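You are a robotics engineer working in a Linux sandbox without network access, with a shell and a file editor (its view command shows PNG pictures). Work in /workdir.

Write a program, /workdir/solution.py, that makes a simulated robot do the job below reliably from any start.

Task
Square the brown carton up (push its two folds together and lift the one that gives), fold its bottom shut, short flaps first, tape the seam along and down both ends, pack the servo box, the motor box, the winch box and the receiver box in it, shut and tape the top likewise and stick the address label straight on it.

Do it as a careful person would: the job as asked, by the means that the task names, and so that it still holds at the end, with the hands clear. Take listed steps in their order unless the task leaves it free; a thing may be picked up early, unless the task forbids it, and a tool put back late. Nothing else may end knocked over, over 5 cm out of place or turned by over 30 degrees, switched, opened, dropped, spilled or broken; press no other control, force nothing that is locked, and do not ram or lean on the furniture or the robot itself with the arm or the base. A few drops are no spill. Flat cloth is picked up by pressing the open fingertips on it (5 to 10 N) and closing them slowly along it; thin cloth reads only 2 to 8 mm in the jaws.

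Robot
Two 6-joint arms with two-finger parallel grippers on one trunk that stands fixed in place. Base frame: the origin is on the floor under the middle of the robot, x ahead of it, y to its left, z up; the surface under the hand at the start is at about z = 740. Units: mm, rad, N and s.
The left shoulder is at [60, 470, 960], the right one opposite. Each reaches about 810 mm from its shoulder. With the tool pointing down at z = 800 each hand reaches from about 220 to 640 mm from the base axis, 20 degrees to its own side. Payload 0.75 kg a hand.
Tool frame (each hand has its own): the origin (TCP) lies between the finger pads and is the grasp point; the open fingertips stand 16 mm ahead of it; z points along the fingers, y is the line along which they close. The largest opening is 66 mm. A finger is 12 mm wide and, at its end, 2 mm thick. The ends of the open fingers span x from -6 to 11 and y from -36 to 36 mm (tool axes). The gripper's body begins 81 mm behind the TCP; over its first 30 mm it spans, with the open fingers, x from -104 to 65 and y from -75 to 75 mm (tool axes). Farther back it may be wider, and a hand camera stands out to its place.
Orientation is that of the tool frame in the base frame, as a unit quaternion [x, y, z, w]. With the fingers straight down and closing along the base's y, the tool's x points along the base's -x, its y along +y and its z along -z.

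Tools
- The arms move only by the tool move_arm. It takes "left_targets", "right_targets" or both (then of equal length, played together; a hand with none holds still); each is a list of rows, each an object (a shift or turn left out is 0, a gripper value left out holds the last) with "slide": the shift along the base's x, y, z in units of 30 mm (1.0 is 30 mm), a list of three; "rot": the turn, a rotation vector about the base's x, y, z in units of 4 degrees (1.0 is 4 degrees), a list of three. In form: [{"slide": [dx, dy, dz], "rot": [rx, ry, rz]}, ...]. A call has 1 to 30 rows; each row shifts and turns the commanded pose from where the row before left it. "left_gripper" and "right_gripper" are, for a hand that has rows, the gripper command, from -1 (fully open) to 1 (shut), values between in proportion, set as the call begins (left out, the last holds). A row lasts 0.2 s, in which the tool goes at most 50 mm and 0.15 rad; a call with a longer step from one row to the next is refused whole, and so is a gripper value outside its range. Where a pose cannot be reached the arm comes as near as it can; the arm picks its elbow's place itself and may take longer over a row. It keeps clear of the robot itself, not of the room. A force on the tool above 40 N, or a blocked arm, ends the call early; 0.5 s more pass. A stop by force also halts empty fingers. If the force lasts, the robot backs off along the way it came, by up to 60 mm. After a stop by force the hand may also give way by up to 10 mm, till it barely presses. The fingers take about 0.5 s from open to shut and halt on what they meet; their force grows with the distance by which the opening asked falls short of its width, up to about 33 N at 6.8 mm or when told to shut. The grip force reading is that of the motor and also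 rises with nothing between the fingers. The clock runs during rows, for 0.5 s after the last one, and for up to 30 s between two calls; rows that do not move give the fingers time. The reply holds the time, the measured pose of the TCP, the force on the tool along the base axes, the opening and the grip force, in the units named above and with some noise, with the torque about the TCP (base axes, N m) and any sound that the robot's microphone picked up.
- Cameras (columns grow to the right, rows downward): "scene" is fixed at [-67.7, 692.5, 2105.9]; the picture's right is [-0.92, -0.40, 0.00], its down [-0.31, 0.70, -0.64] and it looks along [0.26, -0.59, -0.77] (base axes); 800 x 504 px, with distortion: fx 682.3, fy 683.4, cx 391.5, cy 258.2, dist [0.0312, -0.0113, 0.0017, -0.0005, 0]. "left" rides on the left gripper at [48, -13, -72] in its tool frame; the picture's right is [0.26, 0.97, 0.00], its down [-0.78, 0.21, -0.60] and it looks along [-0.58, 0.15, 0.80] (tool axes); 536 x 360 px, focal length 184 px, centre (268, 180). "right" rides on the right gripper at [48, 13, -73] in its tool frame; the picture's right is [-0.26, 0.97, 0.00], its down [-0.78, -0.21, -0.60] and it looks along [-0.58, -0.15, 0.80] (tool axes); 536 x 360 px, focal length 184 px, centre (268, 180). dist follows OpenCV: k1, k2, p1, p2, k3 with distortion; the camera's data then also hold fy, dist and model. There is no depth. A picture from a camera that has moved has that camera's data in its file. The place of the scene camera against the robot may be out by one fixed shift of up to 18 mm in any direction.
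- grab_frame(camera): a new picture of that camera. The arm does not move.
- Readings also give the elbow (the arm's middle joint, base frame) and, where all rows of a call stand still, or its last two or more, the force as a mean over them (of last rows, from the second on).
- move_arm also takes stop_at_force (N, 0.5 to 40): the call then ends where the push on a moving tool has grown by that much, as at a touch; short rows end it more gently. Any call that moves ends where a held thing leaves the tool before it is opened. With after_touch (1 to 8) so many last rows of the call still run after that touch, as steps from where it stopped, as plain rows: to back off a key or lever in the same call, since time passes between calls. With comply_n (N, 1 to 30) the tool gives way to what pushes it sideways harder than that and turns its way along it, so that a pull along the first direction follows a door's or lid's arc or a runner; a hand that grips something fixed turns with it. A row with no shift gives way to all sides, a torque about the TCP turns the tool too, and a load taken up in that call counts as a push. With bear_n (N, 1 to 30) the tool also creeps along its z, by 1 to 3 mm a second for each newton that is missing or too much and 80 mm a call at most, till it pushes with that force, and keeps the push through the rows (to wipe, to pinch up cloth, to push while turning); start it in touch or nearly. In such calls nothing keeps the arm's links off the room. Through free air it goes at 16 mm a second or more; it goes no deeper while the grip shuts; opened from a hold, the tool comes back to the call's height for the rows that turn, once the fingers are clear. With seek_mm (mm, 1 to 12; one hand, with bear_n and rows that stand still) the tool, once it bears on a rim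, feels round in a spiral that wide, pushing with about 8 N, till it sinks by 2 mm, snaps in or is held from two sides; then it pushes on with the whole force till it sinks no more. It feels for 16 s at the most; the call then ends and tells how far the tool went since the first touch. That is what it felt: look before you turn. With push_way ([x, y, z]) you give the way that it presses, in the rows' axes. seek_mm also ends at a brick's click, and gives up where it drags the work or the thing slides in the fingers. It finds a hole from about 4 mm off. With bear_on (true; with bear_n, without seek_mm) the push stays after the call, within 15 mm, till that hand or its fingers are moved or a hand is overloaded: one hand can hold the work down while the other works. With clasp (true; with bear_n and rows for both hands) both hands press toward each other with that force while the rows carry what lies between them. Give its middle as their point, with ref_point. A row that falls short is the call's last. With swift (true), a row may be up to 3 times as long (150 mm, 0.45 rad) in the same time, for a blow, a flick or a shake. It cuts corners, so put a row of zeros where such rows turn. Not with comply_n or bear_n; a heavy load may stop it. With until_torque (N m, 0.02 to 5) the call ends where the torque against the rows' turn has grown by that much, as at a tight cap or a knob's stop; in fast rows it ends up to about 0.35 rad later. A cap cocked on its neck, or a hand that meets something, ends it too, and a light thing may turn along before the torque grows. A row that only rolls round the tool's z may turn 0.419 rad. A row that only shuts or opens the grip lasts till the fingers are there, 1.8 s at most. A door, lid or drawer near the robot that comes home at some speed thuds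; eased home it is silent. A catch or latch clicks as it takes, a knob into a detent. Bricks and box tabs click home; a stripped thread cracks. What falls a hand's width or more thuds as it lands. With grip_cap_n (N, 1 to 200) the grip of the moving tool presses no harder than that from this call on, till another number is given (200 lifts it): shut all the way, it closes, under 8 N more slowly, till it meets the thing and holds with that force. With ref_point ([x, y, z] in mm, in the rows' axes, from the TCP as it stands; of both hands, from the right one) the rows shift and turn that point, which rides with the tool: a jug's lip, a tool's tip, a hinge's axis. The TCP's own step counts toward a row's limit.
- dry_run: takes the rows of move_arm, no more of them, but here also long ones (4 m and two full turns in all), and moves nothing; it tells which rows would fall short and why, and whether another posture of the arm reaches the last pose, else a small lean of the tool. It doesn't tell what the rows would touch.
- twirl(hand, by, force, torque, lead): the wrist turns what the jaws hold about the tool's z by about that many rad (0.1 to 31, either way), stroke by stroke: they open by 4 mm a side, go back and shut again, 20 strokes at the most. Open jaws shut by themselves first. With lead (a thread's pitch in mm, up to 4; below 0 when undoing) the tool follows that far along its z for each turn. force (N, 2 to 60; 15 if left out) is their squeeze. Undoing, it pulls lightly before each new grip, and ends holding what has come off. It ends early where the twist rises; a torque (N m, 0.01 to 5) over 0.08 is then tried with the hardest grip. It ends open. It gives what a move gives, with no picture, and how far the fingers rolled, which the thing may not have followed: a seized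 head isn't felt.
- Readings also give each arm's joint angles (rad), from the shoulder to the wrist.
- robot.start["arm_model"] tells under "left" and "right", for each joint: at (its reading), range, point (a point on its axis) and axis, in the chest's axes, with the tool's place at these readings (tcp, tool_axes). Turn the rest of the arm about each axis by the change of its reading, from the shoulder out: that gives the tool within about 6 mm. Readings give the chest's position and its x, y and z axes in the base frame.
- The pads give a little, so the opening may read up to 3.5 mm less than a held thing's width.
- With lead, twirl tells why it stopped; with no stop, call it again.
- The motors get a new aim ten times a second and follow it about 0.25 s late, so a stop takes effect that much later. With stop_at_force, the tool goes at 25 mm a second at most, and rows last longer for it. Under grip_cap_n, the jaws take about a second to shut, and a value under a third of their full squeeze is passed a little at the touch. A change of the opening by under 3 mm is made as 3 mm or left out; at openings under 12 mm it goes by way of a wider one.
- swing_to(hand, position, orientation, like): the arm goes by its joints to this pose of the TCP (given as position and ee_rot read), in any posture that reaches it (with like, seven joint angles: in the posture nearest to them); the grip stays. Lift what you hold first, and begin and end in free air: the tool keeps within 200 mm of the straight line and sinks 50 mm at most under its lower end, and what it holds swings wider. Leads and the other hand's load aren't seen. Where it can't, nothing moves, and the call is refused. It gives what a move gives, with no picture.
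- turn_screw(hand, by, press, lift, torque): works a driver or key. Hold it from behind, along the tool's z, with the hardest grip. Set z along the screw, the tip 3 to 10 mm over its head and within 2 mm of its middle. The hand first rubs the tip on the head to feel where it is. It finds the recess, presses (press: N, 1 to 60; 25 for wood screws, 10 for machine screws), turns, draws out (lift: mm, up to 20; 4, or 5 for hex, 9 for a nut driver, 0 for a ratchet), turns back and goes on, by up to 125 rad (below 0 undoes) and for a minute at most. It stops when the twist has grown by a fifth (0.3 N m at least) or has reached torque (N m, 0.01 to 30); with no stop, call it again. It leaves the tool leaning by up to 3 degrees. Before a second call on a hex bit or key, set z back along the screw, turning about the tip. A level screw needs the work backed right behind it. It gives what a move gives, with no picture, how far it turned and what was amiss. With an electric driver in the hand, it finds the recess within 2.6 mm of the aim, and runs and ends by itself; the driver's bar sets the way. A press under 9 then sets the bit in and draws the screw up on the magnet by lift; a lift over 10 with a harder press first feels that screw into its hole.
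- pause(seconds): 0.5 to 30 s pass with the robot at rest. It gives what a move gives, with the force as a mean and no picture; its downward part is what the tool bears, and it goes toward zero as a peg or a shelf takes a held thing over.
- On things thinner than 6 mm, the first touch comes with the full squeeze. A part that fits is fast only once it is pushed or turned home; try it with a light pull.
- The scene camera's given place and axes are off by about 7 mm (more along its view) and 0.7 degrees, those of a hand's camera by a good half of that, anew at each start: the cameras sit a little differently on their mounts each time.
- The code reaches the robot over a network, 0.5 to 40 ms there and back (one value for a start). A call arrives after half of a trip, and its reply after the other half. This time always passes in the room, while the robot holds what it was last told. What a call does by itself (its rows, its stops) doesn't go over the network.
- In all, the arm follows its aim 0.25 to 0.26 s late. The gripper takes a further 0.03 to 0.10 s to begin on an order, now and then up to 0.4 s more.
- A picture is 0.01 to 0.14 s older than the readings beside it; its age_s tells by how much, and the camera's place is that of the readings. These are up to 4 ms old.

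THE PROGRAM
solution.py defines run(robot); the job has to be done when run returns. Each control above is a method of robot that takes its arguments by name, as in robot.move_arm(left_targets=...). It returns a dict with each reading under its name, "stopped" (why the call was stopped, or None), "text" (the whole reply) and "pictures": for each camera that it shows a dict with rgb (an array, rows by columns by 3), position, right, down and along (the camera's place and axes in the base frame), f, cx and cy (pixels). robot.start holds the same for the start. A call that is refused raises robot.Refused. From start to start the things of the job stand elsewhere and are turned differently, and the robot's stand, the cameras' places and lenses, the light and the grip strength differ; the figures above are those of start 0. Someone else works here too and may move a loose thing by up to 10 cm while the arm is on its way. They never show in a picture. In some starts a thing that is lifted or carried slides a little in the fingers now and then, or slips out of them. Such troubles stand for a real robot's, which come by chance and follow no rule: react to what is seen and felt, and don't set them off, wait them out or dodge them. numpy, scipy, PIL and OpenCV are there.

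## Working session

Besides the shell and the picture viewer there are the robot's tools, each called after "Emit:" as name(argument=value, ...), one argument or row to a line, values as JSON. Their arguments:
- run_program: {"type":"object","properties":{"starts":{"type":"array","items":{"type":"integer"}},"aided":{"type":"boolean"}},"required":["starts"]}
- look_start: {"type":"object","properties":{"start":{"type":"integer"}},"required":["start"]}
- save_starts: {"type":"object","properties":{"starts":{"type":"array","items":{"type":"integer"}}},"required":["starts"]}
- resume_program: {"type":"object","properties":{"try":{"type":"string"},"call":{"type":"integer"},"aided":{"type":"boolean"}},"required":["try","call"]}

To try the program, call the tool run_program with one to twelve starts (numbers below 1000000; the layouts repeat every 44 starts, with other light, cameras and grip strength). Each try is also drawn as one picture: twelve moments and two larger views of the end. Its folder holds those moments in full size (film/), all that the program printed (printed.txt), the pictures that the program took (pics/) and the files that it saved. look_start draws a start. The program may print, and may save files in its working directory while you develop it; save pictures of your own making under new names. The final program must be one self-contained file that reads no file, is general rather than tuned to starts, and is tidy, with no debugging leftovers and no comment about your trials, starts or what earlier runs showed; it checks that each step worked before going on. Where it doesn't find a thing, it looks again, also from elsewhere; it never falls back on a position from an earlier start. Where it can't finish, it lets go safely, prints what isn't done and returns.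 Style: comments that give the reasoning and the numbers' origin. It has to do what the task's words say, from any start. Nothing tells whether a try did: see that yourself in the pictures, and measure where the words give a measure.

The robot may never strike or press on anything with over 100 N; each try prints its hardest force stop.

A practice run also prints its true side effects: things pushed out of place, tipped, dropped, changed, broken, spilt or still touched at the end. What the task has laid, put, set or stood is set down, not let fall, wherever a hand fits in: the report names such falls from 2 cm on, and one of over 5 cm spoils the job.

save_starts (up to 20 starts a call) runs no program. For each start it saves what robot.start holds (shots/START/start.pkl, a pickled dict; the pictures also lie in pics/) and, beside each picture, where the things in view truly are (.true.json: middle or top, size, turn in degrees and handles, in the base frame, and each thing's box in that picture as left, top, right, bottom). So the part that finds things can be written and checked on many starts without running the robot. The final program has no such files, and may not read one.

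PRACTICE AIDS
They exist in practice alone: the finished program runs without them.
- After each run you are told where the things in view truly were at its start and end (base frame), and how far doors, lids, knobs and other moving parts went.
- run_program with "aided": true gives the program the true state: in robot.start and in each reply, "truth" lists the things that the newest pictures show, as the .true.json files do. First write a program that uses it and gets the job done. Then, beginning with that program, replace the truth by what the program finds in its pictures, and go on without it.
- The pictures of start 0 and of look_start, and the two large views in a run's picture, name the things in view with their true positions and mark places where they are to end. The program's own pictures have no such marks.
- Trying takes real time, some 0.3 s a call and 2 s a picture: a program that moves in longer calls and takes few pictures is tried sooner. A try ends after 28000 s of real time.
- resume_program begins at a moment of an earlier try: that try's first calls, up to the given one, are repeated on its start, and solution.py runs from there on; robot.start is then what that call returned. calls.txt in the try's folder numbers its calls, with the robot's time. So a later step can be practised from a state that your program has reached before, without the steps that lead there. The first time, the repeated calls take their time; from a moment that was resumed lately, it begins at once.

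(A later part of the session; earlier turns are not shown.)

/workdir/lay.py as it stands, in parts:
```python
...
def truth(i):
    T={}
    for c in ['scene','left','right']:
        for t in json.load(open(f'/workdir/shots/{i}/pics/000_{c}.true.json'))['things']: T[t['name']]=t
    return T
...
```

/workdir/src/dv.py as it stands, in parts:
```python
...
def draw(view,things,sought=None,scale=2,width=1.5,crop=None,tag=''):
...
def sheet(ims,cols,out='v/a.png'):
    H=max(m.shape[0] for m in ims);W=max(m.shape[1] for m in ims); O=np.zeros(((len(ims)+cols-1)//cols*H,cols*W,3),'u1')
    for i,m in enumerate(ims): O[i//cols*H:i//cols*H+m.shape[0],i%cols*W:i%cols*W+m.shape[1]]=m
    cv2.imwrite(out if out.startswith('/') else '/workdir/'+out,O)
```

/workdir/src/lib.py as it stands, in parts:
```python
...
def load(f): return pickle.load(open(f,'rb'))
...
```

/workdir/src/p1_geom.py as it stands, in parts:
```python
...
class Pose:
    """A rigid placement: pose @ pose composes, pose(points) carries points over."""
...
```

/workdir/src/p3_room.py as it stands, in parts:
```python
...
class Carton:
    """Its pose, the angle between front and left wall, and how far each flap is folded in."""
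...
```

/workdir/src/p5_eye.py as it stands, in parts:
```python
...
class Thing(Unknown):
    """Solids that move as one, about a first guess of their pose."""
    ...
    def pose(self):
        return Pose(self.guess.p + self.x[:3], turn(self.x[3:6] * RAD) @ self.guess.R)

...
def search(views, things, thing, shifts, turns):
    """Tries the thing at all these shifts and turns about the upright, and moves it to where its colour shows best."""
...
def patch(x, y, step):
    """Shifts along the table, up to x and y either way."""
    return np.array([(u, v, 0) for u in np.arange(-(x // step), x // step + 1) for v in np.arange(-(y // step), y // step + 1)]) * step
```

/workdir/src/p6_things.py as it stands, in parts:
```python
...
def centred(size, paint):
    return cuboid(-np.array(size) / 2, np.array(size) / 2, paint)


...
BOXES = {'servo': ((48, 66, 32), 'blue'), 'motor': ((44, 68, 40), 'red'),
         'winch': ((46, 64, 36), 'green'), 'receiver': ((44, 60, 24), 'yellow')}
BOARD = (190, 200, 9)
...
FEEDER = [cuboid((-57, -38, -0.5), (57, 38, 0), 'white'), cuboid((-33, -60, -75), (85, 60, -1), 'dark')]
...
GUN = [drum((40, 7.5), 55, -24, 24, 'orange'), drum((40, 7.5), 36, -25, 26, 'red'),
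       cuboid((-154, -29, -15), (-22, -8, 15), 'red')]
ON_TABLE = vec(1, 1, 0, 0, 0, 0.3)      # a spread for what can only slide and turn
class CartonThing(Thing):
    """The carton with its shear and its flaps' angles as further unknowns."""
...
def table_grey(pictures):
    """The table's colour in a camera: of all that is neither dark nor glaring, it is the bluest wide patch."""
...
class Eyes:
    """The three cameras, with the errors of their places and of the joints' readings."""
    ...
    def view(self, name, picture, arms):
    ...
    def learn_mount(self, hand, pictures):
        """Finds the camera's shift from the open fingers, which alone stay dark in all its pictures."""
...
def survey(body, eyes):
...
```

Emit:
run_program(
  starts=[0,2,3,4,6,7,8,9,10,11,18,19],
  aided=true,
)

```text
start 0: the program ran to its end; ended at 65 s after 36 calls; force stops 0; side effects: none; picture: runs/089_start0/film.png
truly, at the start (base frame, mm): brown carton middle [350.0, -270.0, 742.0], turned -95.0 degrees; servo box middle [294.0, 46.0, 765.0], turned -92.0 degrees; brown carton inside top [306.0, -266.0, 828.0], turned -95.0 degrees; motor box middle [291.0, -54.0, 769.0], turned -92.0 degrees; winch box middle [388.0, 42.0, 767.0], turned -92.0 degrees; receiver box middle [385.0, -58.0, 761.0], turned -92.0 degrees; address label middle [529.0, -4.0, 815.0], turned -90.0 degrees; brown carton back top flap middle [429.0, -447.0, 752.0], turned to 0.0 degrees (shut 90.0, open 0.0); brown carton back wall middle [335.0, -439.0, 752.0], turned to 178.0 degrees (shut 90.0, open 0.0); brown carton front top flap middle [444.0, -278.0, 742.0], turned to 0.0 degrees (shut 90.0, open 0.0); brown carton left top flap middle [443.0, -243.0, 749.0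], turned to 0.0 degrees (shut 90.0, open 0.0); brown carton left wall middle [353.0, -235.0, 749.0], turned to 2.0 degrees (shut 90.0, open 0.0); goods board middle [339.0, -6.0, 744.0], turned -92.0 degrees; brown carton back bottom flap middle [242.0, -431.0, 752.0], turned to 0.0 degrees (shut 90.0, open 0.0); brown carton front bottom flap middle [257.0, -262.0, 742.0], turned to 0.0 degrees (shut 90.0, open 0.0); leaflet middle [723.0, -315.0, 873.0], turned -91.0 degrees
truly, at the end (base frame, mm): brown carton middle [350.0, -270.0, 742.0], turned -95.0 degrees; servo box middle [294.0, 46.0, 765.0], turned -92.0 degrees; brown carton inside top [306.0, -266.0, 828.0], turned -95.0 degrees; motor box middle [291.0, -54.0, 769.0], turned -92.0 degrees; winch box middle [388.0, 42.0, 767.0], turned -92.0 degrees; receiver box middle [385.0, -58.0, 761.0], turned -92.0 degrees; address label middle [529.0, -4.0, 815.0], turned -90.0 degrees; brown carton back wall middle [335.0, -439.0, 752.0], turned to 178.0 degrees (shut 90.0, open 0.0); brown carton back top flap middle [429.0, -447.0, 752.0], turned to 0.0 degrees (shut 90.0, open 0.0); red tape gun middle [422.0, -653.0, 769.0], turned 13.0 degrees; brown carton back bottom flap middle [242.0, -431.0, 752.0], turned to 0.0 degrees (shut 90.0, open 0.0); brown carton front top flap middle [444.0, -278.0, 742.0], turned to 0.0 degrees (shut 90.0, open 0.0); brown carton front bottom flap middle [257.0, -262.0, 742.0], turned to 0.0 degrees (shut 90.0, open 0.0); brown carton left wall middle [353.0, -235.0, 749.0], turned to 2.0 degrees (shut 90.0, open 0.0); brown carton left top flap middle [443.0, -243.0, 749.0], turned to 0.0 degrees (shut 90.0, open 0.0); brown carton left bottom flap middle [264.0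, -227.0, 749.0], turned to 0.0 degrees (shut 90.0, open 0.0)
truly, parts that move: brown carton back top flap turns from 90 (shut) to 0 (open) degrees: 0 at the start, 0 to 0 on the way, 0 at the end; brown carton back wall turns from 90 (shut) to 0 (open) degrees: 178 at the start, 178 to 178 on the way, 178 at the end; brown carton front top flap turns from 90 (shut) to 0 (open) degrees: 0 at the start, 0 to 0 on the way, 0 at the end; brown carton left top flap turns from 90 (shut) to 0 (open) degrees: 0 at the start, 0 to 0 on the way, 0 at the end; brown carton left wall turns from 90 (shut) to 0 (open) degrees: 2 at the start, 2 to 2 on the way, 2 at the end; brown carton back bottom flap turns from 90 (shut) to 0 (open) degrees: 0 at the start, 0 to 0 on the way, 0 at the end; brown carton front bottom flap turns from 90 (shut) to 0 (open) degrees: 0 at the start, 0 to 0 on the way, 0 at the end; brown carton left bottom flap turns from 90 (shut) to 0 (open) degrees: 0 at the start, 0 to 0 on the way, 0 at the end

start 2: the program ran to its end; ended at 66 s after 36 calls; force stops 0; side effects: none; picture: runs/089_start2/film.png
truly, at the start (base frame, mm): brown carton middle [435.0, -172.0, 742.0], turned -88.0 degrees; servo box middle [339.0, 159.0, 765.0], turned -85.0 degrees; brown carton inside top [390.0, -173.0, 828.0], turned -88.0 degrees; motor box middle [348.0, 59.0, 769.0], turned -85.0 degrees; winch box middle [432.0, 167.0, 767.0], turned -85.0 degrees; receiver box middle [441.0, 67.0, 761.0], turned -85.0 degrees; address label middle [576.0, 95.0, 815.0], turned -86.0 degrees; goods board middle [390.0, 113.0, 744.0], turned -85.0 degrees; brown carton front bottom flap middle [341.0, -175.0, 742.0], turned to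 0.0 degrees (shut 90.0, open 0.0); brown carton left bottom flap middle [344.0, -139.0, 749.0], turned to 0.0 degrees (shut 90.0, open 0.0); brown carton back bottom flap middle [346.0, -344.0, 752.0], turned to 0.0 degrees (shut 90.0, open 0.0); brown carton left wall middle [434.0, -137.0, 749.0], turned to 2.0 degrees (shut 90.0, open 0.0); brown carton back wall middle [440.0, -342.0, 752.0], turned to 178.0 degrees (shut 90.0, open 0.0); brown carton left top flap middle [524.0, -134.0, 749.0], turned to 0.0 degrees (shut 90.0, open 0.0); brown carton front top flap middle [528.0, -169.0, 742.0], turned to 0.0 degrees (shut 90.0, open 0.0); brown carton back top flap middle [533.0, -339.0, 752.0], turned to 0.0 degrees (shut 90.0, open 0.0)
truly, at the end (base frame, mm): brown carton middle [435.0, -172.0, 742.0], turned -88.0 degrees; servo box middle [339.0, 159.0, 765.0], turned -85.0 degrees; brown carton inside top [390.0, -173.0, 828.0], turned -88.0 degrees; motor box middle [348.0, 59.0, 769.0], turned -85.0 degrees; winch box middle [432.0, 167.0, 767.0], turned -85.0 degrees; receiver box middle [441.0, 67.0, 761.0], turned -85.0 degrees; address label middle [576.0, 95.0, 815.0], turned -86.0 degrees; red tape gun middle [447.0, -539.0, 769.0], turned 16.0 degrees; brown carton back bottom flap middle [346.0, -344.0, 752.0], turned to 0.0 degrees (shut 90.0, open 0.0); brown carton back wall middle [440.0, -342.0, 752.0], turned to 178.0 degrees (shut 90.0, open 0.0); brown carton back top flap middle [533.0, -339.0, 752.0], turned to 0.0 degrees (shut 90.0, open 0.0)
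truly, parts that move: brown carton front bottom flap turns from 90 (shut) to 0 (open) degrees: 0 at the start, 0 to 0 on the way, 0 at the end; brown carton left bottom flap turns from 90 (shut) to 0 (open) degrees: 0 at the start, 0 to 0 on the way, 0 at the end; brown carton back bottom flap turns from 90 (shut) to 0 (open) degrees: 0 at the start, 0 to 0 on the way, 0 at the end; brown carton left wall turns from 90 (shut) to 0 (open) degrees: 2 at the start, 2 to 2 on the way, 2 at the end; brown carton back wall turns from 90 (shut) to 0 (open) degrees: 178 at the start, 178 to 178 on the way, 178 at the end; brown carton left top flap turns from 90 (shut) to 0 (open) degrees: 0 at the start, 0 to 0 on the way, 0 at the end; brown carton front top flap turns from 90 (shut) to 0 (open) degrees: 0 at the start, 0 to 0 on the way, 0 at the end; brown carton back top flap turns from 90 (shut) to 0 (open) degrees: 0 at the start, 0 to 0 on the way, 0 at the end

start 3: the program ran to its end; ended at 66 s after 36 calls; force stops 0; side effects: none; picture: runs/089_start3/film.png
truly, at the start (base frame, mm): brown carton middle [362.0, -75.0, 742.0], turned -97.0 degrees; servo box middle [284.0, 243.0, 765.0], turned -85.0 degrees; brown carton inside top [318.0, -70.0, 828.0], turned -97.0 degrees; motor box middle [293.0, 143.0, 769.0], turned -85.0 degrees; winch box middle [377.0, 252.0, 767.0], turned -85.0 degrees; receiver box middle [386.0, 152.0, 761.0], turned -85.0 degrees; address label middle [520.0, 198.0, 815.0], turned -91.0 degrees; brown carton left wall middle [367.0, -41.0, 749.0], turned to 2.0 degrees (shut 90.0, open 0.0); brown carton left bottom flap middle [277.0, -29.0, 749.0], turned to 0.0 degrees (shut 90.0, open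 0.0); brown carton front bottom flap middle [269.0, -63.0, 742.0], turned to 0.0 degrees (shut 90.0, open 0.0); brown carton left top flap middle [456.0, -52.0, 749.0], turned to 0.0 degrees (shut 90.0, open 0.0); brown carton front top flap middle [455.0, -87.0, 742.0], turned to 0.0 degrees (shut 90.0, open 0.0); brown carton back wall middle [340.0, -244.0, 752.0], turned to 178.0 degrees (shut 90.0, open 0.0); brown carton back bottom flap middle [247.0, -232.0, 752.0], turned to 0.0 degrees (shut 90.0, open 0.0); brown carton back top flap middle [434.0, -256.0, 752.0], turned to 0.0 degrees (shut 90.0, open 0.0); goods board middle [335.0, 198.0, 744.0], turned -85.0 degrees
truly, at the end (base frame, mm): brown carton middle [362.0, -75.0, 742.0], turned -97.0 degrees; servo box middle [284.0, 243.0, 765.0], turned -85.0 degrees; brown carton inside top [318.0, -70.0, 828.0], turned -97.0 degrees; motor box middle [293.0, 143.0, 769.0], turned -85.0 degrees; winch box middle [377.0, 252.0, 767.0], turned -85.0 degrees; receiver box middle [386.0, 152.0, 761.0], turned -85.0 degrees; address label middle [520.0, 198.0, 815.0], turned -91.0 degrees; red tape gun middle [449.0, -448.0, 769.0], turned 16.0 degrees; brown carton right top flap middle [425.0, -290.0, 745.0], turned to -0.0 degrees (shut 90.0, open 0.0); brown carton back wall middle [340.0, -244.0, 752.0], turned to 178.0 degrees (shut 90.0, open 0.0); brown carton back top flap middle [434.0, -256.0, 752.0], turned to 0.0 degrees (shut 90.0, open 0.0); brown carton back bottom flap middle [247.0, -232.0, 752.0], turned to 0.0 degrees (shut 90.0, open 0.0)
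truly, parts that move: brown carton left wall turns from 90 (shut) to 0 (open) degrees: 2 at the start, 2 to 2 on the way, 2 at the end; brown carton left bottom flap turns from 90 (shut) to 0 (open) degrees: 0 at the start, 0 to 0 on the way, 0 at the end; brown carton front bottom flap turns from 90 (shut) to 0 (open) degrees: 0 at the start, 0 to 0 on the way, 0 at the end; brown carton left top flap turns from 90 (shut) to 0 (open) degrees: 0 at the start, 0 to 0 on the way, 0 at the end; brown carton front top flap turns from 90 (shut) to 0 (open) degrees: 0 at the start, 0 to 0 on the way, 0 at the end; brown carton back wall turns from 90 (shut) to 0 (open) degrees: 178 at the start, 178 to 178 on the way, 178 at the end; brown carton back bottom flap turns from 90 (shut) to 0 (open) degrees: 0 at the start, 0 to 0 on the way, 0 at the end; brown carton back top flap turns from 90 (shut) to 0 (open) degrees: 0 at the start, 0 to 0 on the way, 0 at the end

start 4: the program ran to its end; ended at 66 s after 36 calls; force stops 0; side effects: none; picture: runs/089_start4/film.png
truly, at the start (base frame, mm): brown carton middle [363.0, -127.0, 742.0], turned -89.0 degrees; servo box middle [291.0, 210.0, 765.0], turned -95.0 degrees; brown carton inside top [319.0, -128.0, 828.0], turned -89.0 degrees; motor box middle [283.0, 110.0, 769.0], turned -95.0 degrees; winch box middle [385.0, 202.0, 767.0], turned -95.0 degrees; receiver box middle [377.0, 102.0, 761.0], turned -95.0 degrees; address label middle [523.0, 144.0, 815.0], turned -87.0 degrees; goods board middle [334.0, 156.0, 744.0], turned -95.0 degrees; brown carton left wall middle [363.0, -92.0, 749.0], turned to 2.0 degrees (shut 90.0, open 0.0); brown carton left bottom flap middle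 [273.0, -93.0, 749.0], turned to 0.0 degrees (shut 90.0, open 0.0); brown carton front bottom flap middle [270.0, -128.0, 742.0], turned to 0.0 degrees (shut 90.0, open 0.0); label feeder middle [549.0, 146.0, 777.0], turned -87.0 degrees; brown carton left top flap middle [453.0, -91.0, 749.0], turned to 0.0 degrees (shut 90.0, open 0.0); brown carton front top flap middle [457.0, -126.0, 742.0], turned to 0.0 degrees (shut 90.0, open 0.0); brown carton back wall middle [366.0, -297.0, 752.0], turned to 178.0 degrees (shut 90.0, open 0.0); brown carton back bottom flap middle [272.0, -298.0, 752.0], turned to 0.0 degrees (shut 90.0, open 0.0)
truly, at the end (base frame, mm): brown carton middle [363.0, -127.0, 742.0], turned -89.0 degrees; servo box middle [291.0, 210.0, 765.0], turned -95.0 degrees; brown carton inside top [319.0, -128.0, 828.0], turned -89.0 degrees; motor box middle [283.0, 110.0, 769.0], turned -95.0 degrees; winch box middle [385.0, 202.0, 767.0], turned -95.0 degrees; receiver box middle [377.0, 102.0, 761.0], turned -95.0 degrees; address label middle [523.0, 144.0, 815.0], turned -87.0 degrees; red tape gun middle [455.0, -482.0, 769.0], turned -6.0 degrees; brown carton back wall middle [366.0, -297.0, 752.0], turned to 178.0 degrees (shut 90.0, open 0.0); brown carton back bottom flap middle [272.0, -298.0, 752.0], turned to 0.0 degrees (shut 90.0, open 0.0); brown carton back top flap middle [460.0, -296.0, 752.0], turned to 0.0 degrees (shut 90.0, open 0.0)
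truly, parts that move: brown carton left wall turns from 90 (shut) to 0 (open) degrees: 2 at the start, 2 to 2 on the way, 2 at the end; brown carton left bottom flap turns from 90 (shut) to 0 (open) degrees: 0 at the start, 0 to 0 on the way, 0 at the end; brown carton front bottom flap turns from 90 (shut) to 0 (open) degrees: 0 at the start, 0 to 0 on the way, 0 at the end; brown carton left top flap turns from 90 (shut) to 0 (open) degrees: 0 at the start, 0 to 0 on the way, 0 at the end; brown carton front top flap turns from 90 (shut) to 0 (open) degrees: 0 at the start, 0 to 0 on the way, 0 at the end; brown carton back wall turns from 90 (shut) to 0 (open) degrees: 178 at the start, 178 to 178 on the way, 178 at the end; brown carton back bottom flap turns from 90 (shut) to 0 (open) degrees: 0 at the start, 0 to 0 on the way, 0 at the end; brown carton back top flap turns from 90 (shut) to 0 (open) degrees: 0 at the start, 0 to 0 on the way, 0 at the end

start 6: the program ran to its end; ended at 66 s after 36 calls; force stops 0; side effects: none; picture: runs/089_start6/film.png
truly, at the start (base frame, mm): brown carton middle [437.0, -89.0, 742.0], turned -86.0 degrees; servo box middle [384.0, 267.0, 765.0], turned -94.0 degrees; brown carton inside top [393.0, -93.0, 828.0], turned -86.0 degrees; motor box middle [376.0, 168.0, 769.0], turned -94.0 degrees; winch box middle [477.0, 260.0, 767.0], turned -94.0 degrees; receiver box middle [470.0, 160.0, 761.0], turned -94.0 degrees; address label middle [619.0, 182.0, 815.0], turned -90.0 degrees; brown carton left bottom flap middle [345.0, -61.0, 749.0], turned to 0.0 degrees (shut 90.0, open 0.0); brown carton front bottom flap middle [344.0, -96.0, 742.0], turned to 0.0 degrees (shut 90.0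, open 0.0); goods board middle [427.0, 214.0, 744.0], turned -94.0 degrees; brown carton left wall middle [435.0, -54.0, 749.0], turned to 2.0 degrees (shut 90.0, open 0.0); brown carton back bottom flap middle [355.0, -265.0, 752.0], turned to 0.0 degrees (shut 90.0, open 0.0); brown carton left top flap middle [524.0, -48.0, 749.0], turned to 0.0 degrees (shut 90.0, open 0.0); brown carton back wall middle [449.0, -259.0, 752.0], turned to 178.0 degrees (shut 90.0, open 0.0); brown carton front top flap middle [531.0, -83.0, 742.0], turned to 0.0 degrees (shut 90.0, open 0.0); brown carton back top flap middle [542.0, -253.0, 752.0], turned to 0.0 degrees (shut 90.0, open 0.0)
truly, at the end (base frame, mm): brown carton middle [437.0, -89.0, 742.0], turned -86.0 degrees; servo box middle [384.0, 267.0, 765.0], turned -94.0 degrees; brown carton inside top [393.0, -93.0, 828.0], turned -86.0 degrees; motor box middle [376.0, 168.0, 769.0], turned -94.0 degrees; winch box middle [477.0, 260.0, 767.0], turned -94.0 degrees; receiver box middle [470.0, 160.0, 761.0], turned -94.0 degrees; address label middle [619.0, 182.0, 815.0], turned -90.0 degrees; brown carton back bottom flap middle [355.0, -265.0, 752.0], turned to 0.0 degrees (shut 90.0, open 0.0); brown carton right wall middle [451.0, -294.0, 745.0], turned to 2.0 degrees (shut 90.0, open 0.0); brown carton back wall middle [449.0, -259.0, 752.0], turned to 178.0 degrees (shut 90.0, open 0.0); red tape gun middle [624.0, -447.0, 769.0], turned 5.0 degrees
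truly, parts that move: brown carton left bottom flap turns from 90 (shut) to 0 (open) degrees: 0 at the start, 0 to 0 on the way, 0 at the end; brown carton front bottom flap turns from 90 (shut) to 0 (open) degrees: 0 at the start, 0 to 0 on the way, 0 at the end; brown carton left wall turns from 90 (shut) to 0 (open) degrees: 2 at the start, 2 to 2 on the way, 2 at the end; brown carton back bottom flap turns from 90 (shut) to 0 (open) degrees: 0 at the start, 0 to 0 on the way, 0 at the end; brown carton left top flap turns from 90 (shut) to 0 (open) degrees: 0 at the start, 0 to 0 on the way, 0 at the end; brown carton back wall turns from 90 (shut) to 0 (open) degrees: 178 at the start, 178 to 178 on the way, 178 at the end; brown carton front top flap turns from 90 (shut) to 0 (open) degrees: 0 at the start, 0 to 0 on the way, 0 at the end; brown carton back top flap turns from 90 (shut) to 0 (open) degrees: 0 at the start, 0 to 0 on the way, 0 at the end

start 7: the program ran to its end; ended at 65 s after 36 calls; force stops 0; side effects: none; picture: runs/089_start7/film.png
truly, at the start (base frame, mm): brown carton middle [442.0, -161.0, 742.0], turned -93.0 degrees; servo box middle [386.0, 157.0, 765.0], turned -91.0 degrees; brown carton inside top [397.0, -158.0, 828.0], turned -93.0 degrees; motor box middle [383.0, 57.0, 769.0], turned -91.0 degrees; winch box middle [479.0, 154.0, 767.0], turned -91.0 degrees; receiver box middle [477.0, 55.0, 761.0], turned -91.0 degrees; address label middle [630.0, 86.0, 815.0], turned -91.0 degrees; brown carton front bottom flap middle [348.0, -155.0, 742.0], turned to 0.0 degrees (shut 90.0, open 0.0); brown carton back bottom flap middle [338.0, -325.0, 752.0], turned to 0.0 degrees (shut 90.0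, open 0.0); brown carton left bottom flap middle [354.0, -121.0, 749.0], turned to 0.0 degrees (shut 90.0, open 0.0); brown carton back wall middle [431.0, -331.0, 752.0], turned to 178.0 degrees (shut 90.0, open 0.0); brown carton left wall middle [444.0, -126.0, 749.0], turned to 2.0 degrees (shut 90.0, open 0.0); goods board middle [431.0, 106.0, 744.0], turned -91.0 degrees; brown carton front top flap middle [535.0, -167.0, 742.0], turned to 0.0 degrees (shut 90.0, open 0.0); brown carton left top flap middle [534.0, -131.0, 749.0], turned to 0.0 degrees (shut 90.0, open 0.0); brown carton back top flap middle [525.0, -336.0, 752.0], turned to 0.0 degrees (shut 90.0, open 0.0)
truly, at the end (base frame, mm): brown carton middle [442.0, -161.0, 742.0], turned -93.0 degrees; servo box middle [386.0, 157.0, 765.0], turned -91.0 degrees; brown carton inside top [397.0, -158.0, 828.0], turned -93.0 degrees; motor box middle [383.0, 57.0, 769.0], turned -91.0 degrees; winch box middle [479.0, 154.0, 767.0], turned -91.0 degrees; receiver box middle [477.0, 55.0, 761.0], turned -91.0 degrees; address label middle [630.0, 86.0, 815.0], turned -91.0 degrees; red tape gun middle [528.0, -552.0, 769.0], turned 7.0 degrees; brown carton back bottom flap middle [338.0, -325.0, 752.0], turned to 0.0 degrees (shut 90.0, open 0.0); brown carton back wall middle [431.0, -331.0, 752.0], turned to 178.0 degrees (shut 90.0, open 0.0); brown carton back top flap middle [525.0, -336.0, 752.0], turned to 0.0 degrees (shut 90.0, open 0.0)
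truly, parts that move: brown carton front bottom flap turns from 90 (shut) to 0 (open) degrees: 0 at the start, 0 to 0 on the way, 0 at the end; brown carton back bottom flap turns from 90 (shut) to 0 (open) degrees: 0 at the start, 0 to 0 on the way, 0 at the end; brown carton left bottom flap turns from 90 (shut) to 0 (open) degrees: 0 at the start, 0 to 0 on the way, 0 at the end; brown carton back wall turns from 90 (shut) to 0 (open) degrees: 178 at the start, 178 to 178 on the way, 178 at the end; brown carton left wall turns from 90 (shut) to 0 (open) degrees: 2 at the start, 2 to 2 on the way, 2 at the end; brown carton front top flap turns from 90 (shut) to 0 (open) degrees: 0 at the start, 0 to 0 on the way, 0 at the end; brown carton left top flap turns from 90 (shut) to 0 (open) degrees: 0 at the start, 0 to 0 on the way, 0 at the end; brown carton back top flap turns from 90 (shut) to 0 (open) degrees: 0 at the start, 0 to 0 on the way, 0 at the end

start 8: the program ran to its end; ended at 66 s after 36 calls; force stops 0; side effects: none; picture: runs/089_start8/film.png
truly, at the start (base frame, mm): brown carton middle [459.0, -171.0, 742.0], turned -95.0 degrees; servo box middle [376.0, 163.0, 765.0], turned -87.0 degrees; brown carton inside top [415.0, -167.0, 828.0], turned -95.0 degrees; motor box middle [382.0, 63.0, 769.0], turned -87.0 degrees; winch box middle [470.0, 168.0, 767.0], turned -87.0 degrees; receiver box middle [476.0, 68.0, 761.0], turned -87.0 degrees; address label middle [619.0, 82.0, 815.0], turned -90.0 degrees; brown carton left bottom flap middle [373.0, -128.0, 749.0], turned to 0.0 degrees (shut 90.0, open 0.0); brown carton front bottom flap middle [366.0, -163.0, 742.0], turned to 0.0 degrees (shut 90.0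, open 0.0); goods board middle [426.0, 116.0, 744.0], turned -87.0 degrees; brown carton left wall middle [462.0, -136.0, 749.0], turned to 2.0 degrees (shut 90.0, open 0.0); brown carton back bottom flap middle [352.0, -332.0, 752.0], turned to 0.0 degrees (shut 90.0, open 0.0); brown carton back wall middle [445.0, -340.0, 752.0], turned to 178.0 degrees (shut 90.0, open 0.0); brown carton left top flap middle [552.0, -143.0, 749.0], turned to 0.0 degrees (shut 90.0, open 0.0); brown carton right bottom flap middle [353.0, -368.0, 745.0], turned to -0.0 degrees (shut 90.0, open 0.0); brown carton front top flap middle [553.0, -178.0, 742.0], turned to 0.0 degrees (shut 90.0, open 0.0)
truly, at the end (base frame, mm): brown carton middle [459.0, -171.0, 742.0], turned -95.0 degrees; servo box middle [376.0, 163.0, 765.0], turned -87.0 degrees; brown carton inside top [415.0, -167.0, 828.0], turned -95.0 degrees; motor box middle [382.0, 63.0, 769.0], turned -87.0 degrees; winch box middle [470.0, 168.0, 767.0], turned -87.0 degrees; receiver box middle [476.0, 68.0, 761.0], turned -87.0 degrees; address label middle [619.0, 82.0, 815.0], turned -90.0 degrees; brown carton back bottom flap middle [352.0, -332.0, 752.0], turned to 0.0 degrees (shut 90.0, open 0.0); brown carton back wall middle [445.0, -340.0, 752.0], turned to 178.0 degrees (shut 90.0, open 0.0); red tape gun middle [575.0, -547.0, 769.0], turned 13.0 degrees; brown carton back top flap middle [539.0, -348.0, 752.0], turned to 0.0 degrees (shut 90.0, open 0.0)
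truly, parts that move: brown carton left bottom flap turns from 90 (shut) to 0 (open) degrees: 0 at the start, 0 to 0 on the way, 0 at the end; brown carton front bottom flap turns from 90 (shut) to 0 (open) degrees: 0 at the start, 0 to 0 on the way, 0 at the end; brown carton left wall turns from 90 (shut) to 0 (open) degrees: 2 at the start, 2 to 2 on the way, 2 at the end; brown carton back bottom flap turns from 90 (shut) to 0 (open) degrees: 0 at the start, 0 to 0 on the way, 0 at the end; brown carton back wall turns from 90 (shut) to 0 (open) degrees: 178 at the start, 178 to 178 on the way, 178 at the end; brown carton left top flap turns from 90 (shut) to 0 (open) degrees: 0 at the start, 0 to 0 on the way, 0 at the end; brown carton right bottom flap turns from 90 (shut) to 0 (open) degrees: -0 at the start, -0 to -0 on the way, -0 at the end; brown carton front top flap turns from 90 (shut) to 0 (open) degrees: 0 at the start, 0 to 0 on the way, 0 at the end

start 9: the program ran to its end; ended at 66 s after 36 calls; force stops 0; side effects: none; picture: runs/089_start9/film.png
truly, at the start (base frame, mm): servo box middle [343.0, 157.0, 765.0], turned -90.0 degrees; brown carton inside top [400.0, -148.0, 828.0], turned -90.0 degrees; motor box middle [343.0, 57.0, 769.0], turned -90.0 degrees; winch box middle [437.0, 157.0, 767.0], turned -90.0 degrees; receiver box middle [437.0, 57.0, 761.0], turned -90.0 degrees; address label middle [569.0, 82.0, 815.0], turned -90.0 degrees; goods board middle [390.0, 107.0, 744.0], turned -90.0 degrees; brown carton left bottom flap middle [355.0, -113.0, 749.0], turned to 0.0 degrees (shut 90.0, open 0.0); brown carton left wall middle [445.0, -113.0, 749.0], turned to 2.0 degrees (shut 90.0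, open 0.0); label feeder middle [595.0, 82.0, 777.0], turned -90.0 degrees; brown carton front bottom flap middle [351.0, -148.0, 742.0], turned to 0.0 degrees (shut 90.0, open 0.0); brown carton left top flap middle [535.0, -113.0, 749.0], turned to 0.0 degrees (shut 90.0, open 0.0); brown carton front top flap middle [539.0, -148.0, 742.0], turned to 0.0 degrees (shut 90.0, open 0.0); brown carton back bottom flap middle [351.0, -318.0, 752.0], turned to 0.0 degrees (shut 90.0, open 0.0); brown carton right bottom flap middle [355.0, -353.0, 745.0], turned to -0.0 degrees (shut 90.0, open 0.0); brown carton back wall middle [445.0, -318.0, 752.0], turned to 178.0 degrees (shut 90.0, open 0.0)
truly, at the end (base frame, mm): brown carton middle [445.0, -148.0, 742.0], turned -90.0 degrees; servo box middle [343.0, 157.0, 765.0], turned -90.0 degrees; brown carton inside top [400.0, -148.0, 828.0], turned -90.0 degrees; motor box middle [343.0, 57.0, 769.0], turned -90.0 degrees; winch box middle [437.0, 157.0, 767.0], turned -90.0 degrees; receiver box middle [437.0, 57.0, 761.0], turned -90.0 degrees; address label middle [569.0, 82.0, 815.0], turned -90.0 degrees; red tape gun middle [465.0, -553.0, 769.0], turned 10.0 degrees; brown carton right bottom flap middle [355.0, -353.0, 745.0], turned to -0.0 degrees (shut 90.0, open 0.0); brown carton back bottom flap middle [351.0, -318.0, 752.0], turned to 0.0 degrees (shut 90.0, open 0.0); brown carton right wall middle [445.0, -353.0, 745.0], turned to 2.0 degrees (shut 90.0, open 0.0); brown carton back wall middle [445.0, -318.0, 752.0], turned to 178.0 degrees (shut 90.0, open 0.0); brown carton right top flap middle [535.0, -353.0, 745.0], turned to -0.0 degrees (shut 90.0, open 0.0); brown carton back top flap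 middle [539.0, -318.0, 752.0], turned to 0.0 degrees (shut 90.0, open 0.0)
truly, parts that move: brown carton left bottom flap turns from 90 (shut) to 0 (open) degrees: 0 at the start, 0 to 0 on the way, 0 at the end; brown carton left wall turns from 90 (shut) to 0 (open) degrees: 2 at the start, 2 to 2 on the way, 2 at the end; brown carton front bottom flap turns from 90 (shut) to 0 (open) degrees: 0 at the start, 0 to 0 on the way, 0 at the end; brown carton left top flap turns from 90 (shut) to 0 (open) degrees: 0 at the start, 0 to 0 on the way, 0 at the end; brown carton front top flap turns from 90 (shut) to 0 (open) degrees: 0 at the start, 0 to 0 on the way, 0 at the end; brown carton back bottom flap turns from 90 (shut) to 0 (open) degrees: 0 at the start, 0 to 0 on the way, 0 at the end; brown carton right bottom flap turns from 90 (shut) to 0 (open) degrees: -0 at the start, -0 to -0 on the way, -0 at the end; brown carton back wall turns from 90 (shut) to 0 (open) degrees: 178 at the start, 178 to 178 on the way, 178 at the end

start 10: the program ran to its end; ended at 66 s after 36 calls; force stops 0; side effects: none; picture: runs/089_start10/film.png
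truly, at the start (base frame, mm): brown carton middle [374.0, -205.0, 742.0], turned -96.0 degrees; servo box middle [294.0, 114.0, 765.0], turned -93.0 degrees; brown carton inside top [330.0, -201.0, 828.0], turned -96.0 degrees; motor box middle [289.0, 14.0, 769.0], turned -93.0 degrees; winch box middle [388.0, 109.0, 767.0], turned -93.0 degrees; receiver box middle [383.0, 9.0, 761.0], turned -93.0 degrees; address label middle [528.0, 45.0, 815.0], turned -97.0 degrees; brown carton left wall middle [377.0, -170.0, 749.0], turned to 2.0 degrees (shut 90.0, open 0.0); brown carton left bottom flap middle [288.0, -161.0, 749.0], turned to 0.0 degrees (shut 90.0, open 0.0); brown carton front bottom flap middle [281.0, -196.0, 742.0], turned to 0.0 degrees (shut 90.0, open 0.0); brown carton left top flap middle [467.0, -179.0, 749.0], turned to 0.0 degrees (shut 90.0, open 0.0); brown carton front top flap middle [467.0, -214.0, 742.0], turned to 0.0 degrees (shut 90.0, open 0.0); brown carton back wall middle [357.0, -374.0, 752.0], turned to 178.0 degrees (shut 90.0, open 0.0); brown carton back bottom flap middle [264.0, -365.0, 752.0], turned to 0.0 degrees (shut 90.0, open 0.0); goods board middle [339.0, 61.0, 744.0], turned -93.0 degrees; brown carton back top flap middle [451.0, -383.0, 752.0], turned to 0.0 degrees (shut 90.0, open 0.0)
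truly, at the end (base frame, mm): brown carton middle [374.0, -205.0, 742.0], turned -96.0 degrees; servo box middle [294.0, 114.0, 765.0], turned -93.0 degrees; brown carton inside top [330.0, -201.0, 828.0], turned -96.0 degrees; motor box middle [289.0, 14.0, 769.0], turned -93.0 degrees; winch box middle [388.0, 109.0, 767.0], turned -93.0 degrees; receiver box middle [383.0, 9.0, 761.0], turned -93.0 degrees; address label middle [528.0, 45.0, 815.0], turned -97.0 degrees; red tape gun middle [400.0, -597.0, 769.0], turned 27.0 degrees; brown carton back wall middle [357.0, -374.0, 752.0], turned to 178.0 degrees (shut 90.0, open 0.0); brown carton back bottom flap middle [264.0, -365.0, 752.0], turned to 0.0 degrees (shut 90.0, open 0.0); brown carton back top flap middle [451.0, -383.0, 752.0], turned to 0.0 degrees (shut 90.0, open 0.0)
truly, parts that move: brown carton left wall turns from 90 (shut) to 0 (open) degrees: 2 at the start, 2 to 2 on the way, 2 at the end; brown carton left bottom flap turns from 90 (shut) to 0 (open) degrees: 0 at the start, 0 to 0 on the way, 0 at the end; brown carton front bottom flap turns from 90 (shut) to 0 (open) degrees: 0 at the start, 0 to 0 on the way, 0 at the end; brown carton left top flap turns from 90 (shut) to 0 (open) degrees: 0 at the start, 0 to 0 on the way, 0 at the end; brown carton front top flap turns from 90 (shut) to 0 (open) degrees: 0 at the start, 0 to 0 on the way, 0 at the end; brown carton back wall turns from 90 (shut) to 0 (open) degrees: 178 at the start, 178 to 178 on the way, 178 at the end; brown carton back bottom flap turns from 90 (shut) to 0 (open) degrees: 0 at the start, 0 to 0 on the way, 0 at the end; brown carton back top flap turns from 90 (shut) to 0 (open) degrees: 0 at the start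, 0 to 0 on the way, 0 at the end

start 11: the program ran to its end; ended at 65 s after 36 calls; force stops 0; side effects: none; picture: runs/089_start11/film.png
truly, at the start (base frame, mm): brown carton middle [462.0, -116.0, 742.0], turned -85.0 degrees; servo box middle [384.0, 214.0, 765.0], turned -87.0 degrees; brown carton inside top [418.0, -120.0, 828.0], turned -85.0 degrees; motor box middle [388.0, 114.0, 769.0], turned -87.0 degrees; winch box middle [478.0, 219.0, 767.0], turned -87.0 degrees; receiver box middle [482.0, 119.0, 761.0], turned -87.0 degrees; address label middle [630.0, 165.0, 815.0], turned -97.0 degrees; brown carton left bottom flap middle [369.0, -89.0, 749.0], turned to 0.0 degrees (shut 90.0, open 0.0); brown carton front bottom flap middle [368.0, -125.0, 742.0], turned to 0.0 degrees (shut 90.0, open 0.0); brown carton left wall middle [459.0, -81.0, 749.0], turned to 2.0 degrees (shut 90.0, open 0.0); brown carton back bottom flap middle [383.0, -294.0, 752.0], turned to 0.0 degrees (shut 90.0, open 0.0); brown carton back wall middle [477.0, -286.0, 752.0], turned to 178.0 degrees (shut 90.0, open 0.0); brown carton left top flap middle [549.0, -74.0, 749.0], turned to 0.0 degrees (shut 90.0, open 0.0); brown carton front top flap middle [555.0, -108.0, 742.0], turned to 0.0 degrees (shut 90.0, open 0.0); brown carton back top flap middle [570.0, -278.0, 752.0], turned to 0.0 degrees (shut 90.0, open 0.0); goods board middle [433.0, 166.0, 744.0], turned -87.0 degrees
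truly, at the end (base frame, mm): brown carton middle [462.0, -116.0, 742.0], turned -85.0 degrees; servo box middle [384.0, 214.0, 765.0], turned -87.0 degrees; brown carton inside top [418.0, -120.0, 828.0], turned -85.0 degrees; motor box middle [388.0, 114.0, 769.0], turned -87.0 degrees; winch box middle [478.0, 219.0, 767.0], turned -87.0 degrees; receiver box middle [482.0, 119.0, 761.0], turned -87.0 degrees; address label middle [630.0, 165.0, 815.0], turned -97.0 degrees; red tape gun middle [516.0, -509.0, 769.0], turned 16.0 degrees; brown carton right bottom flap middle [390.0, -328.0, 745.0], turned to -0.0 degrees (shut 90.0, open 0.0); brown carton back bottom flap middle [383.0, -294.0, 752.0], turned to 0.0 degrees (shut 90.0, open 0.0); brown carton back wall middle [477.0, -286.0, 752.0], turned to 178.0 degrees (shut 90.0, open 0.0)
truly, parts that move: brown carton left bottom flap turns from 90 (shut) to 0 (open) degrees: 0 at the start, 0 to 0 on the way, 0 at the end; brown carton front bottom flap turns from 90 (shut) to 0 (open) degrees: 0 at the start, 0 to 0 on the way, 0 at the end; brown carton left wall turns from 90 (shut) to 0 (open) degrees: 2 at the start, 2 to 2 on the way, 2 at the end; brown carton back bottom flap turns from 90 (shut) to 0 (open) degrees: 0 at the start, 0 to 0 on the way, 0 at the end; brown carton back wall turns from 90 (shut) to 0 (open) degrees: 178 at the start, 178 to 178 on the way, 178 at the end; brown carton left top flap turns from 90 (shut) to 0 (open) degrees: 0 at the start, 0 to 0 on the way, 0 at the end; brown carton front top flap turns from 90 (shut) to 0 (open) degrees: 0 at the start, 0 to 0 on the way, 0 at the end; brown carton back top flap turns from 90 (shut) to 0 (open) degrees: 0 at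 the start, 0 to 0 on the way, 0 at the end

start 18: the program ran to its end; ended at 65 s after 36 calls; force stops 0; side effects: none; picture: runs/089_start18/film.png
truly, at the start (base frame, mm): brown carton middle [495.0, -148.0, 742.0], turned -90.0 degrees; servo box middle [393.0, 157.0, 765.0], turned -90.0 degrees; brown carton inside top [450.0, -148.0, 828.0], turned -90.0 degrees; motor box middle [393.0, 57.0, 769.0], turned -90.0 degrees; winch box middle [487.0, 157.0, 767.0], turned -90.0 degrees; receiver box middle [487.0, 57.0, 761.0], turned -90.0 degrees; address label middle [619.0, 82.0, 815.0], turned -90.0 degrees; brown carton back bottom flap middle [401.0, -318.0, 752.0], turned to 0.0 degrees (shut 90.0, open 0.0); brown carton back wall middle [495.0, -318.0, 752.0], turned to 178.0 degrees (shut 90.0, open 0.0); brown carton front bottom flap middle [401.0, -148.0, 742.0], turned to 0.0 degrees (shut 90.0, open 0.0); brown carton left bottom flap middle [405.0, -113.0, 749.0], turned to 0.0 degrees (shut 90.0, open 0.0); brown carton back top flap middle [589.0, -318.0, 752.0], turned to 0.0 degrees (shut 90.0, open 0.0); brown carton left wall middle [495.0, -113.0, 749.0], turned to 2.0 degrees (shut 90.0, open 0.0); brown carton front top flap middle [589.0, -148.0, 742.0], turned to 0.0 degrees (shut 90.0, open 0.0); brown carton left top flap middle [585.0, -113.0, 749.0], turned to 0.0 degrees (shut 90.0, open 0.0); red tape gun middle [515.0, -553.0, 769.0], turned 10.0 degrees
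truly, at the end (base frame, mm): brown carton middle [495.0, -148.0, 742.0], turned -90.0 degrees; servo box middle [393.0, 157.0, 765.0], turned -90.0 degrees; brown carton inside top [450.0, -148.0, 828.0], turned -90.0 degrees; motor box middle [393.0, 57.0, 769.0], turned -90.0 degrees; winch box middle [487.0, 157.0, 767.0], turned -90.0 degrees; receiver box middle [487.0, 57.0, 761.0], turned -90.0 degrees; address label middle [619.0, 82.0, 815.0], turned -90.0 degrees; red tape gun middle [515.0, -553.0, 769.0], turned 10.0 degrees; brown carton back bottom flap middle [401.0, -318.0, 752.0], turned to 0.0 degrees (shut 90.0, open 0.0); brown carton back wall middle [495.0, -318.0, 752.0], turned to 178.0 degrees (shut 90.0, open 0.0); brown carton back top flap middle [589.0, -318.0, 752.0], turned to 0.0 degrees (shut 90.0, open 0.0)
truly, parts that move: brown carton back bottom flap turns from 90 (shut) to 0 (open) degrees: 0 at the start, 0 to 0 on the way, 0 at the end; brown carton back wall turns from 90 (shut) to 0 (open) degrees: 178 at the start, 178 to 178 on the way, 178 at the end; brown carton front bottom flap turns from 90 (shut) to 0 (open) degrees: 0 at the start, 0 to 0 on the way, 0 at the end; brown carton left bottom flap turns from 90 (shut) to 0 (open) degrees: 0 at the start, 0 to 0 on the way, 0 at the end; brown carton back top flap turns from 90 (shut) to 0 (open) degrees: 0 at the start, 0 to 0 on the way, 0 at the end; brown carton left wall turns from 90 (shut) to 0 (open) degrees: 2 at the start, 2 to 2 on the way, 2 at the end; brown carton front top flap turns from 90 (shut) to 0 (open) degrees: 0 at the start, 0 to 0 on the way, 0 at the end; brown carton left top flap turns from 90 (shut) to 0 (open) degrees: 0 at the start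, 0 to 0 on the way, 0 at the end

start 19: the program ran to its end; ended at 66 s after 36 calls; force stops 0; side effects: none; picture: runs/089_start19/film.png
truly, at the start (base frame, mm): brown carton middle [448.0, -236.0, 742.0], turned -89.0 degrees; servo box middle [400.0, 116.0, 765.0], turned -95.0 degrees; brown carton inside top [403.0, -237.0, 828.0], turned -89.0 degrees; motor box middle [390.0, 17.0, 769.0], turned -95.0 degrees; winch box middle [493.0, 107.0, 767.0], turned -95.0 degrees; receiver box middle [484.0, 8.0, 761.0], turned -95.0 degrees; address label middle [619.0, 32.0, 815.0], turned -90.0 degrees; brown carton back wall middle [452.0, -405.0, 752.0], turned to 178.0 degrees (shut 90.0, open 0.0); brown carton back top flap middle [546.0, -403.0, 752.0], turned to 0.0 degrees (shut 90.0, open 0.0); brown carton back bottom flap middle [358.0, -408.0, 752.0], turned to 0.0 degrees (shut 90.0, open 0.0); brown carton front top flap middle [542.0, -233.0, 742.0], turned to 0.0 degrees (shut 90.0, open 0.0); brown carton left wall middle [447.0, -200.0, 749.0], turned to 2.0 degrees (shut 90.0, open 0.0); brown carton front bottom flap middle [354.0, -238.0, 742.0], turned to 0.0 degrees (shut 90.0, open 0.0); red tape gun middle [529.0, -590.0, 769.0], turned 10.0 degrees; brown carton left top flap middle [537.0, -198.0, 749.0], turned to 0.0 degrees (shut 90.0, open 0.0); brown carton left bottom flap middle [357.0, -203.0, 749.0], turned to 0.0 degrees (shut 90.0, open 0.0)
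truly, at the end (base frame, mm): brown carton middle [448.0, -236.0, 742.0], turned -89.0 degrees; servo box middle [400.0, 116.0, 765.0], turned -95.0 degrees; brown carton inside top [403.0, -237.0, 828.0], turned -89.0 degrees; motor box middle [390.0, 17.0, 769.0], turned -95.0 degrees; winch box middle [493.0, 107.0, 767.0], turned -95.0 degrees; receiver box middle [484.0, 8.0, 761.0], turned -95.0 degrees; address label middle [619.0, 32.0, 815.0], turned -90.0 degrees; brown carton back bottom flap middle [358.0, -408.0, 752.0], turned to 0.0 degrees (shut 90.0, open 0.0); brown carton back wall middle [452.0, -405.0, 752.0], turned to 178.0 degrees (shut 90.0, open 0.0); red tape gun middle [529.0, -590.0, 769.0], turned 10.0 degrees; brown carton back top flap middle [546.0, -403.0, 752.0], turned to 0.0 degrees (shut 90.0, open 0.0); brown carton front bottom flap middle [354.0, -238.0, 742.0], turned to 0.0 degrees (shut 90.0, open 0.0); brown carton left bottom flap middle [357.0, -203.0, 749.0], turned to 0.0 degrees (shut 90.0, open 0.0)
truly, parts that move: brown carton back wall turns from 90 (shut) to 0 (open) degrees: 178 at the start, 178 to 178 on the way, 178 at the end; brown carton back top flap turns from 90 (shut) to 0 (open) degrees: 0 at the start, 0 to 0 on the way, 0 at the end; brown carton back bottom flap turns from 90 (shut) to 0 (open) degrees: 0 at the start, 0 to 0 on the way, 0 at the end; brown carton front top flap turns from 90 (shut) to 0 (open) degrees: 0 at the start, 0 to 0 on the way, 0 at the end; brown carton left wall turns from 90 (shut) to 0 (open) degrees: 2 at the start, 2 to 2 on the way, 2 at the end; brown carton front bottom flap turns from 90 (shut) to 0 (open) degrees: 0 at the start, 0 to 0 on the way, 0 at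 the end; brown carton left top flap turns from 90 (shut) to 0 (open) degrees: 0 at the start, 0 to 0 on the way, 0 at the end; brown carton left bottom flap turns from 90 (shut) to 0 (open) degrees: 0 at the start, 0 to 0 on the way, 0 at the end
```

```bash
cd /workdir; for d in runs/089_*; do stat -c '%y %n' $d/survey.pkl | cut -c12-19,36-; done | sort
```

```text
11:25:12 runs/089_start18/survey.pkl
11:25:14 runs/089_start19/survey.pkl
11:25:14 runs/089_start3/survey.pkl
11:25:14 runs/089_start8/survey.pkl
11:25:39 runs/089_start9/survey.pkl
11:25:42 runs/089_start0/survey.pkl
11:25:43 runs/089_start6/survey.pkl
11:25:44 runs/089_start4/survey.pkl
11:26:03 runs/089_start7/survey.pkl
11:26:06 runs/089_start10/survey.pkl
11:26:06 runs/089_start11/survey.pkl
11:26:07 runs/089_start2/survey.pkl
```

```bash
cd /workdir; cat >> src/p6_things.py <<'E'


def calibrate(eyes, shots):
    """Finds the things in the survey's pictures, and with them the errors of the joints and cameras."""
    for name in ('scene', *SIDE):
        pictures = [picture for camera, picture, _ in shots if camera == name]
        eyes.grey[name] = table_grey(pictures)
        if name in SIDE:
            eyes.learn_mount(name, pictures)
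    views = [eyes.view(*shot) for shot in shots]
    # The flat carton is wide enough to be found while the cameras are still centimetres off.
    carton = CartonThing(Carton(Pose((430, -150, TABLE)), 3 * RAD), 25 * ON_TABLE, shear=1)
    things = [carton]
    search(views, things, carton, patch(160, 200, 20), np.arange(-24, 25, 8) * RAD)
    fit(views, things, things, (20, 14, 8, 4))
    views = [eyes.view(*shot) for shot in shots]

    def add(solids, place, shifts, turns):
        things.append(Thing(solids, Pose(place), 15 * ON_TABLE))
        search(views, things, things[-1], shifts, np.array(turns) * RAD)
        fit(views, things, things[-1:], (6, 3))

    add([centred(BOARD, 'wood')], (390, 130, TABLE + BOARD[2] / 2), patch(160, 220, 14), range(-30, 31, 10))
    board = things[-1].pose.p
    for size, paint in BOXES.values():
        add([centred(size, paint)], board + Z * (size[2] + BOARD[2]) / 2, patch(120, 120, 8), range(-75, 91, 15))
    add(FEEDER, vec(board[0] + 185, board[1] - 20, TABLE + 75), patch(80, 120, 10), range(-30, 31, 10))
    add(GUN, vec(500, -550, TABLE + 29), patch(220, 200, 14), range(-50, 61, 10))
    shown = fit(views, things, things, (5, 3, 2, 1.2))
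    return things, shown, views
E
cat > m5.py <<'E'
import sys,glob; sys.path.insert(0,'src'); from lib import *
def shots_of(f):
    S,T=load(f); out=[]
    for n,p,a in S:
        arms=[]
        for d in a: x=Arm(d['hand']); vars(x).update(d); arms.append(x)
        out.append((n,dict(p,rgb=cv2.imdecode(p['rgb'],1)),arms))
    return out,T
NAMES=['brown carton','goods board']+[n+' box' for n in GOODS]+['address label','red tape gun']
if __name__=='__main__':
  for f in sorted(glob.glob('runs/089_*/survey.pkl')):
    st=int(f.split('start')[1].split('/')[0])
    if sys.argv[1:] and str(st) not in sys.argv[1:]: continue
    shots,T=shots_of(f); eyes=Eyes(None); t0=time.time(); th,shown,V=calibrate(eyes,shots); s=''
    for t,n,(cnt,part) in zip(th,NAMES,shown):
        P=t.carton.pose if n=='brown carton' else t.pose; tr=T.get(n)
        s+=f" {n.split()[-2][:2] if 'box' in n else n.split()[-1][:2]}"+(I(np.r_[(P.p-tr['centre'])[:2],(P.yaw/RAD-tr['yaw']-(0 if 'gun' in n else 90)+90)%180-90]) if tr else '?')+f'{part*100:.0f}'
    print(st,s,f'W{th[0].carton.shear/RAD:.1f} {time.time()-t0:.0f}s',flush=True)
    pickle.dump(({h:eyes.offsets[h].x for h in SIDE},{h:eyes.mounts[h].x for h in SIDE},eyes.scene.x,eyes.grey,[(t.pose,t.x) for t in th]),open(f[:-10]+'cal.pkl','wb'))
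    if sys.argv[1:]: sheet([draw(v,th,scale=1) for v in V if v.f<200]+[draw(v,th,scale=1.2,crop=(536,360)) for v in V if v.f>200][:2],3)
E
time python3 m5.py
```

```text
0  ca[5,-3,0]94 bo[3,-3,0]96 se[3,-3,0]88 mo[2,-3,-1]85 wi[1,-2,0]76 re[2,-2,0]78 la[2,-3,0]84 gu[2,-1,2]94 W2.8 10s
10  ca[12,2,0]98 bo[10,2,0]91 se[2,-2,28]41 mo[11,0,0]86 wi[10,1,0]90 re[11,1,0]72 la[9,1,0]86 gu[9,5,1]87 W2.5 9s
11  ca[-4,-1,0]97 bo[-2,0,-1]97 se[-2,0,-1]90 mo[-2,0,-1]89 wi[-2,-1,-2]83 re[-2,-1,-3]84 la[-2,-2,-1]85 gu[-8,-1,2]95 W3.2 10s
18  ca[8,7,1]93 bo[4,6,1]92 se[3,5,1]88 mo[4,4,1]72 wi[3,7,1]90 re[4,6,1]71 la[4,9,1]84 gu[13,9,2]94 W3.0 11s
19  ca[-3,-6,-1]95 bo[1,-6,-1]97 se[1,-6,-2]93 mo[0,-6,-3]91 wi[1,-7,-3]91 re[0,-8,-3]78 la[0,-9,-1]84 gu[-9,-10,3]82 W3.6 11s
2  ca[-5,0,-1]97 bo[-3,-1,0]98 se[-4,-1,0]82 mo[-4,0,0]87 wi[-4,-1,1]83 re[-4,-1,-2]74 la[-5,-1,0]85 gu[-10,-1,4]88 W3.3 11s
3  ca[2,-3,-1]98 bo[2,-4,0]95 se[3,-5,1]94 mo[3,-3,1]85 wi[-2,-7,70]41 re[3,-4,-1]80 la[1,-5,-1]86 gu[-3,-3,0]94 W3.3 11s
4  ca[3,-4,-1]98 bo[4,-4,0]98 se[4,-3,1]95 mo[3,-3,1]83 wi[3,-4,4]87 re[3,-4,0]77 la[3,-5,0]84 gu[-3,0,0]92 W2.7 11s
6  ca[5,5,0]97 bo[2,5,0]96 se[-8,-6,48]22 mo[2,4,0]84 wi[2,5,-4]94 re[2,6,0]73 la[2,6,0]84 gu[4,8,1]92 W3.3 11s
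7  ca[-5,4,0]96 bo[-7,5,0]98 se[-8,5,0]85 mo[-7,4,0]81 wi[-6,6,0]83 re[-6,4,0]76 la[-6,7,0]82 gu[-4,5,1]95 W3.6 11s
8  ca[1,-2,0]99 bo[1,-3,0]98 se[1,-3,1]90 mo[1,-2,1]77 wi[1,-2,4]86 re[1,-2,0]70 la[0,-3,0]83 gu[-5,-2,0]93 W3.0 11s
9  ca[2,6,0]94 bo[0,5,0]97 se[0,5,0]92 mo[0,4,0]87 wi[0,5,0]88 re[0,5,-2]76 la[1,6,0]85 gu[2,10,0]78 W3.2 10s
real	2m6.433s
user	2m25.260s
sys	0m2.809s
```

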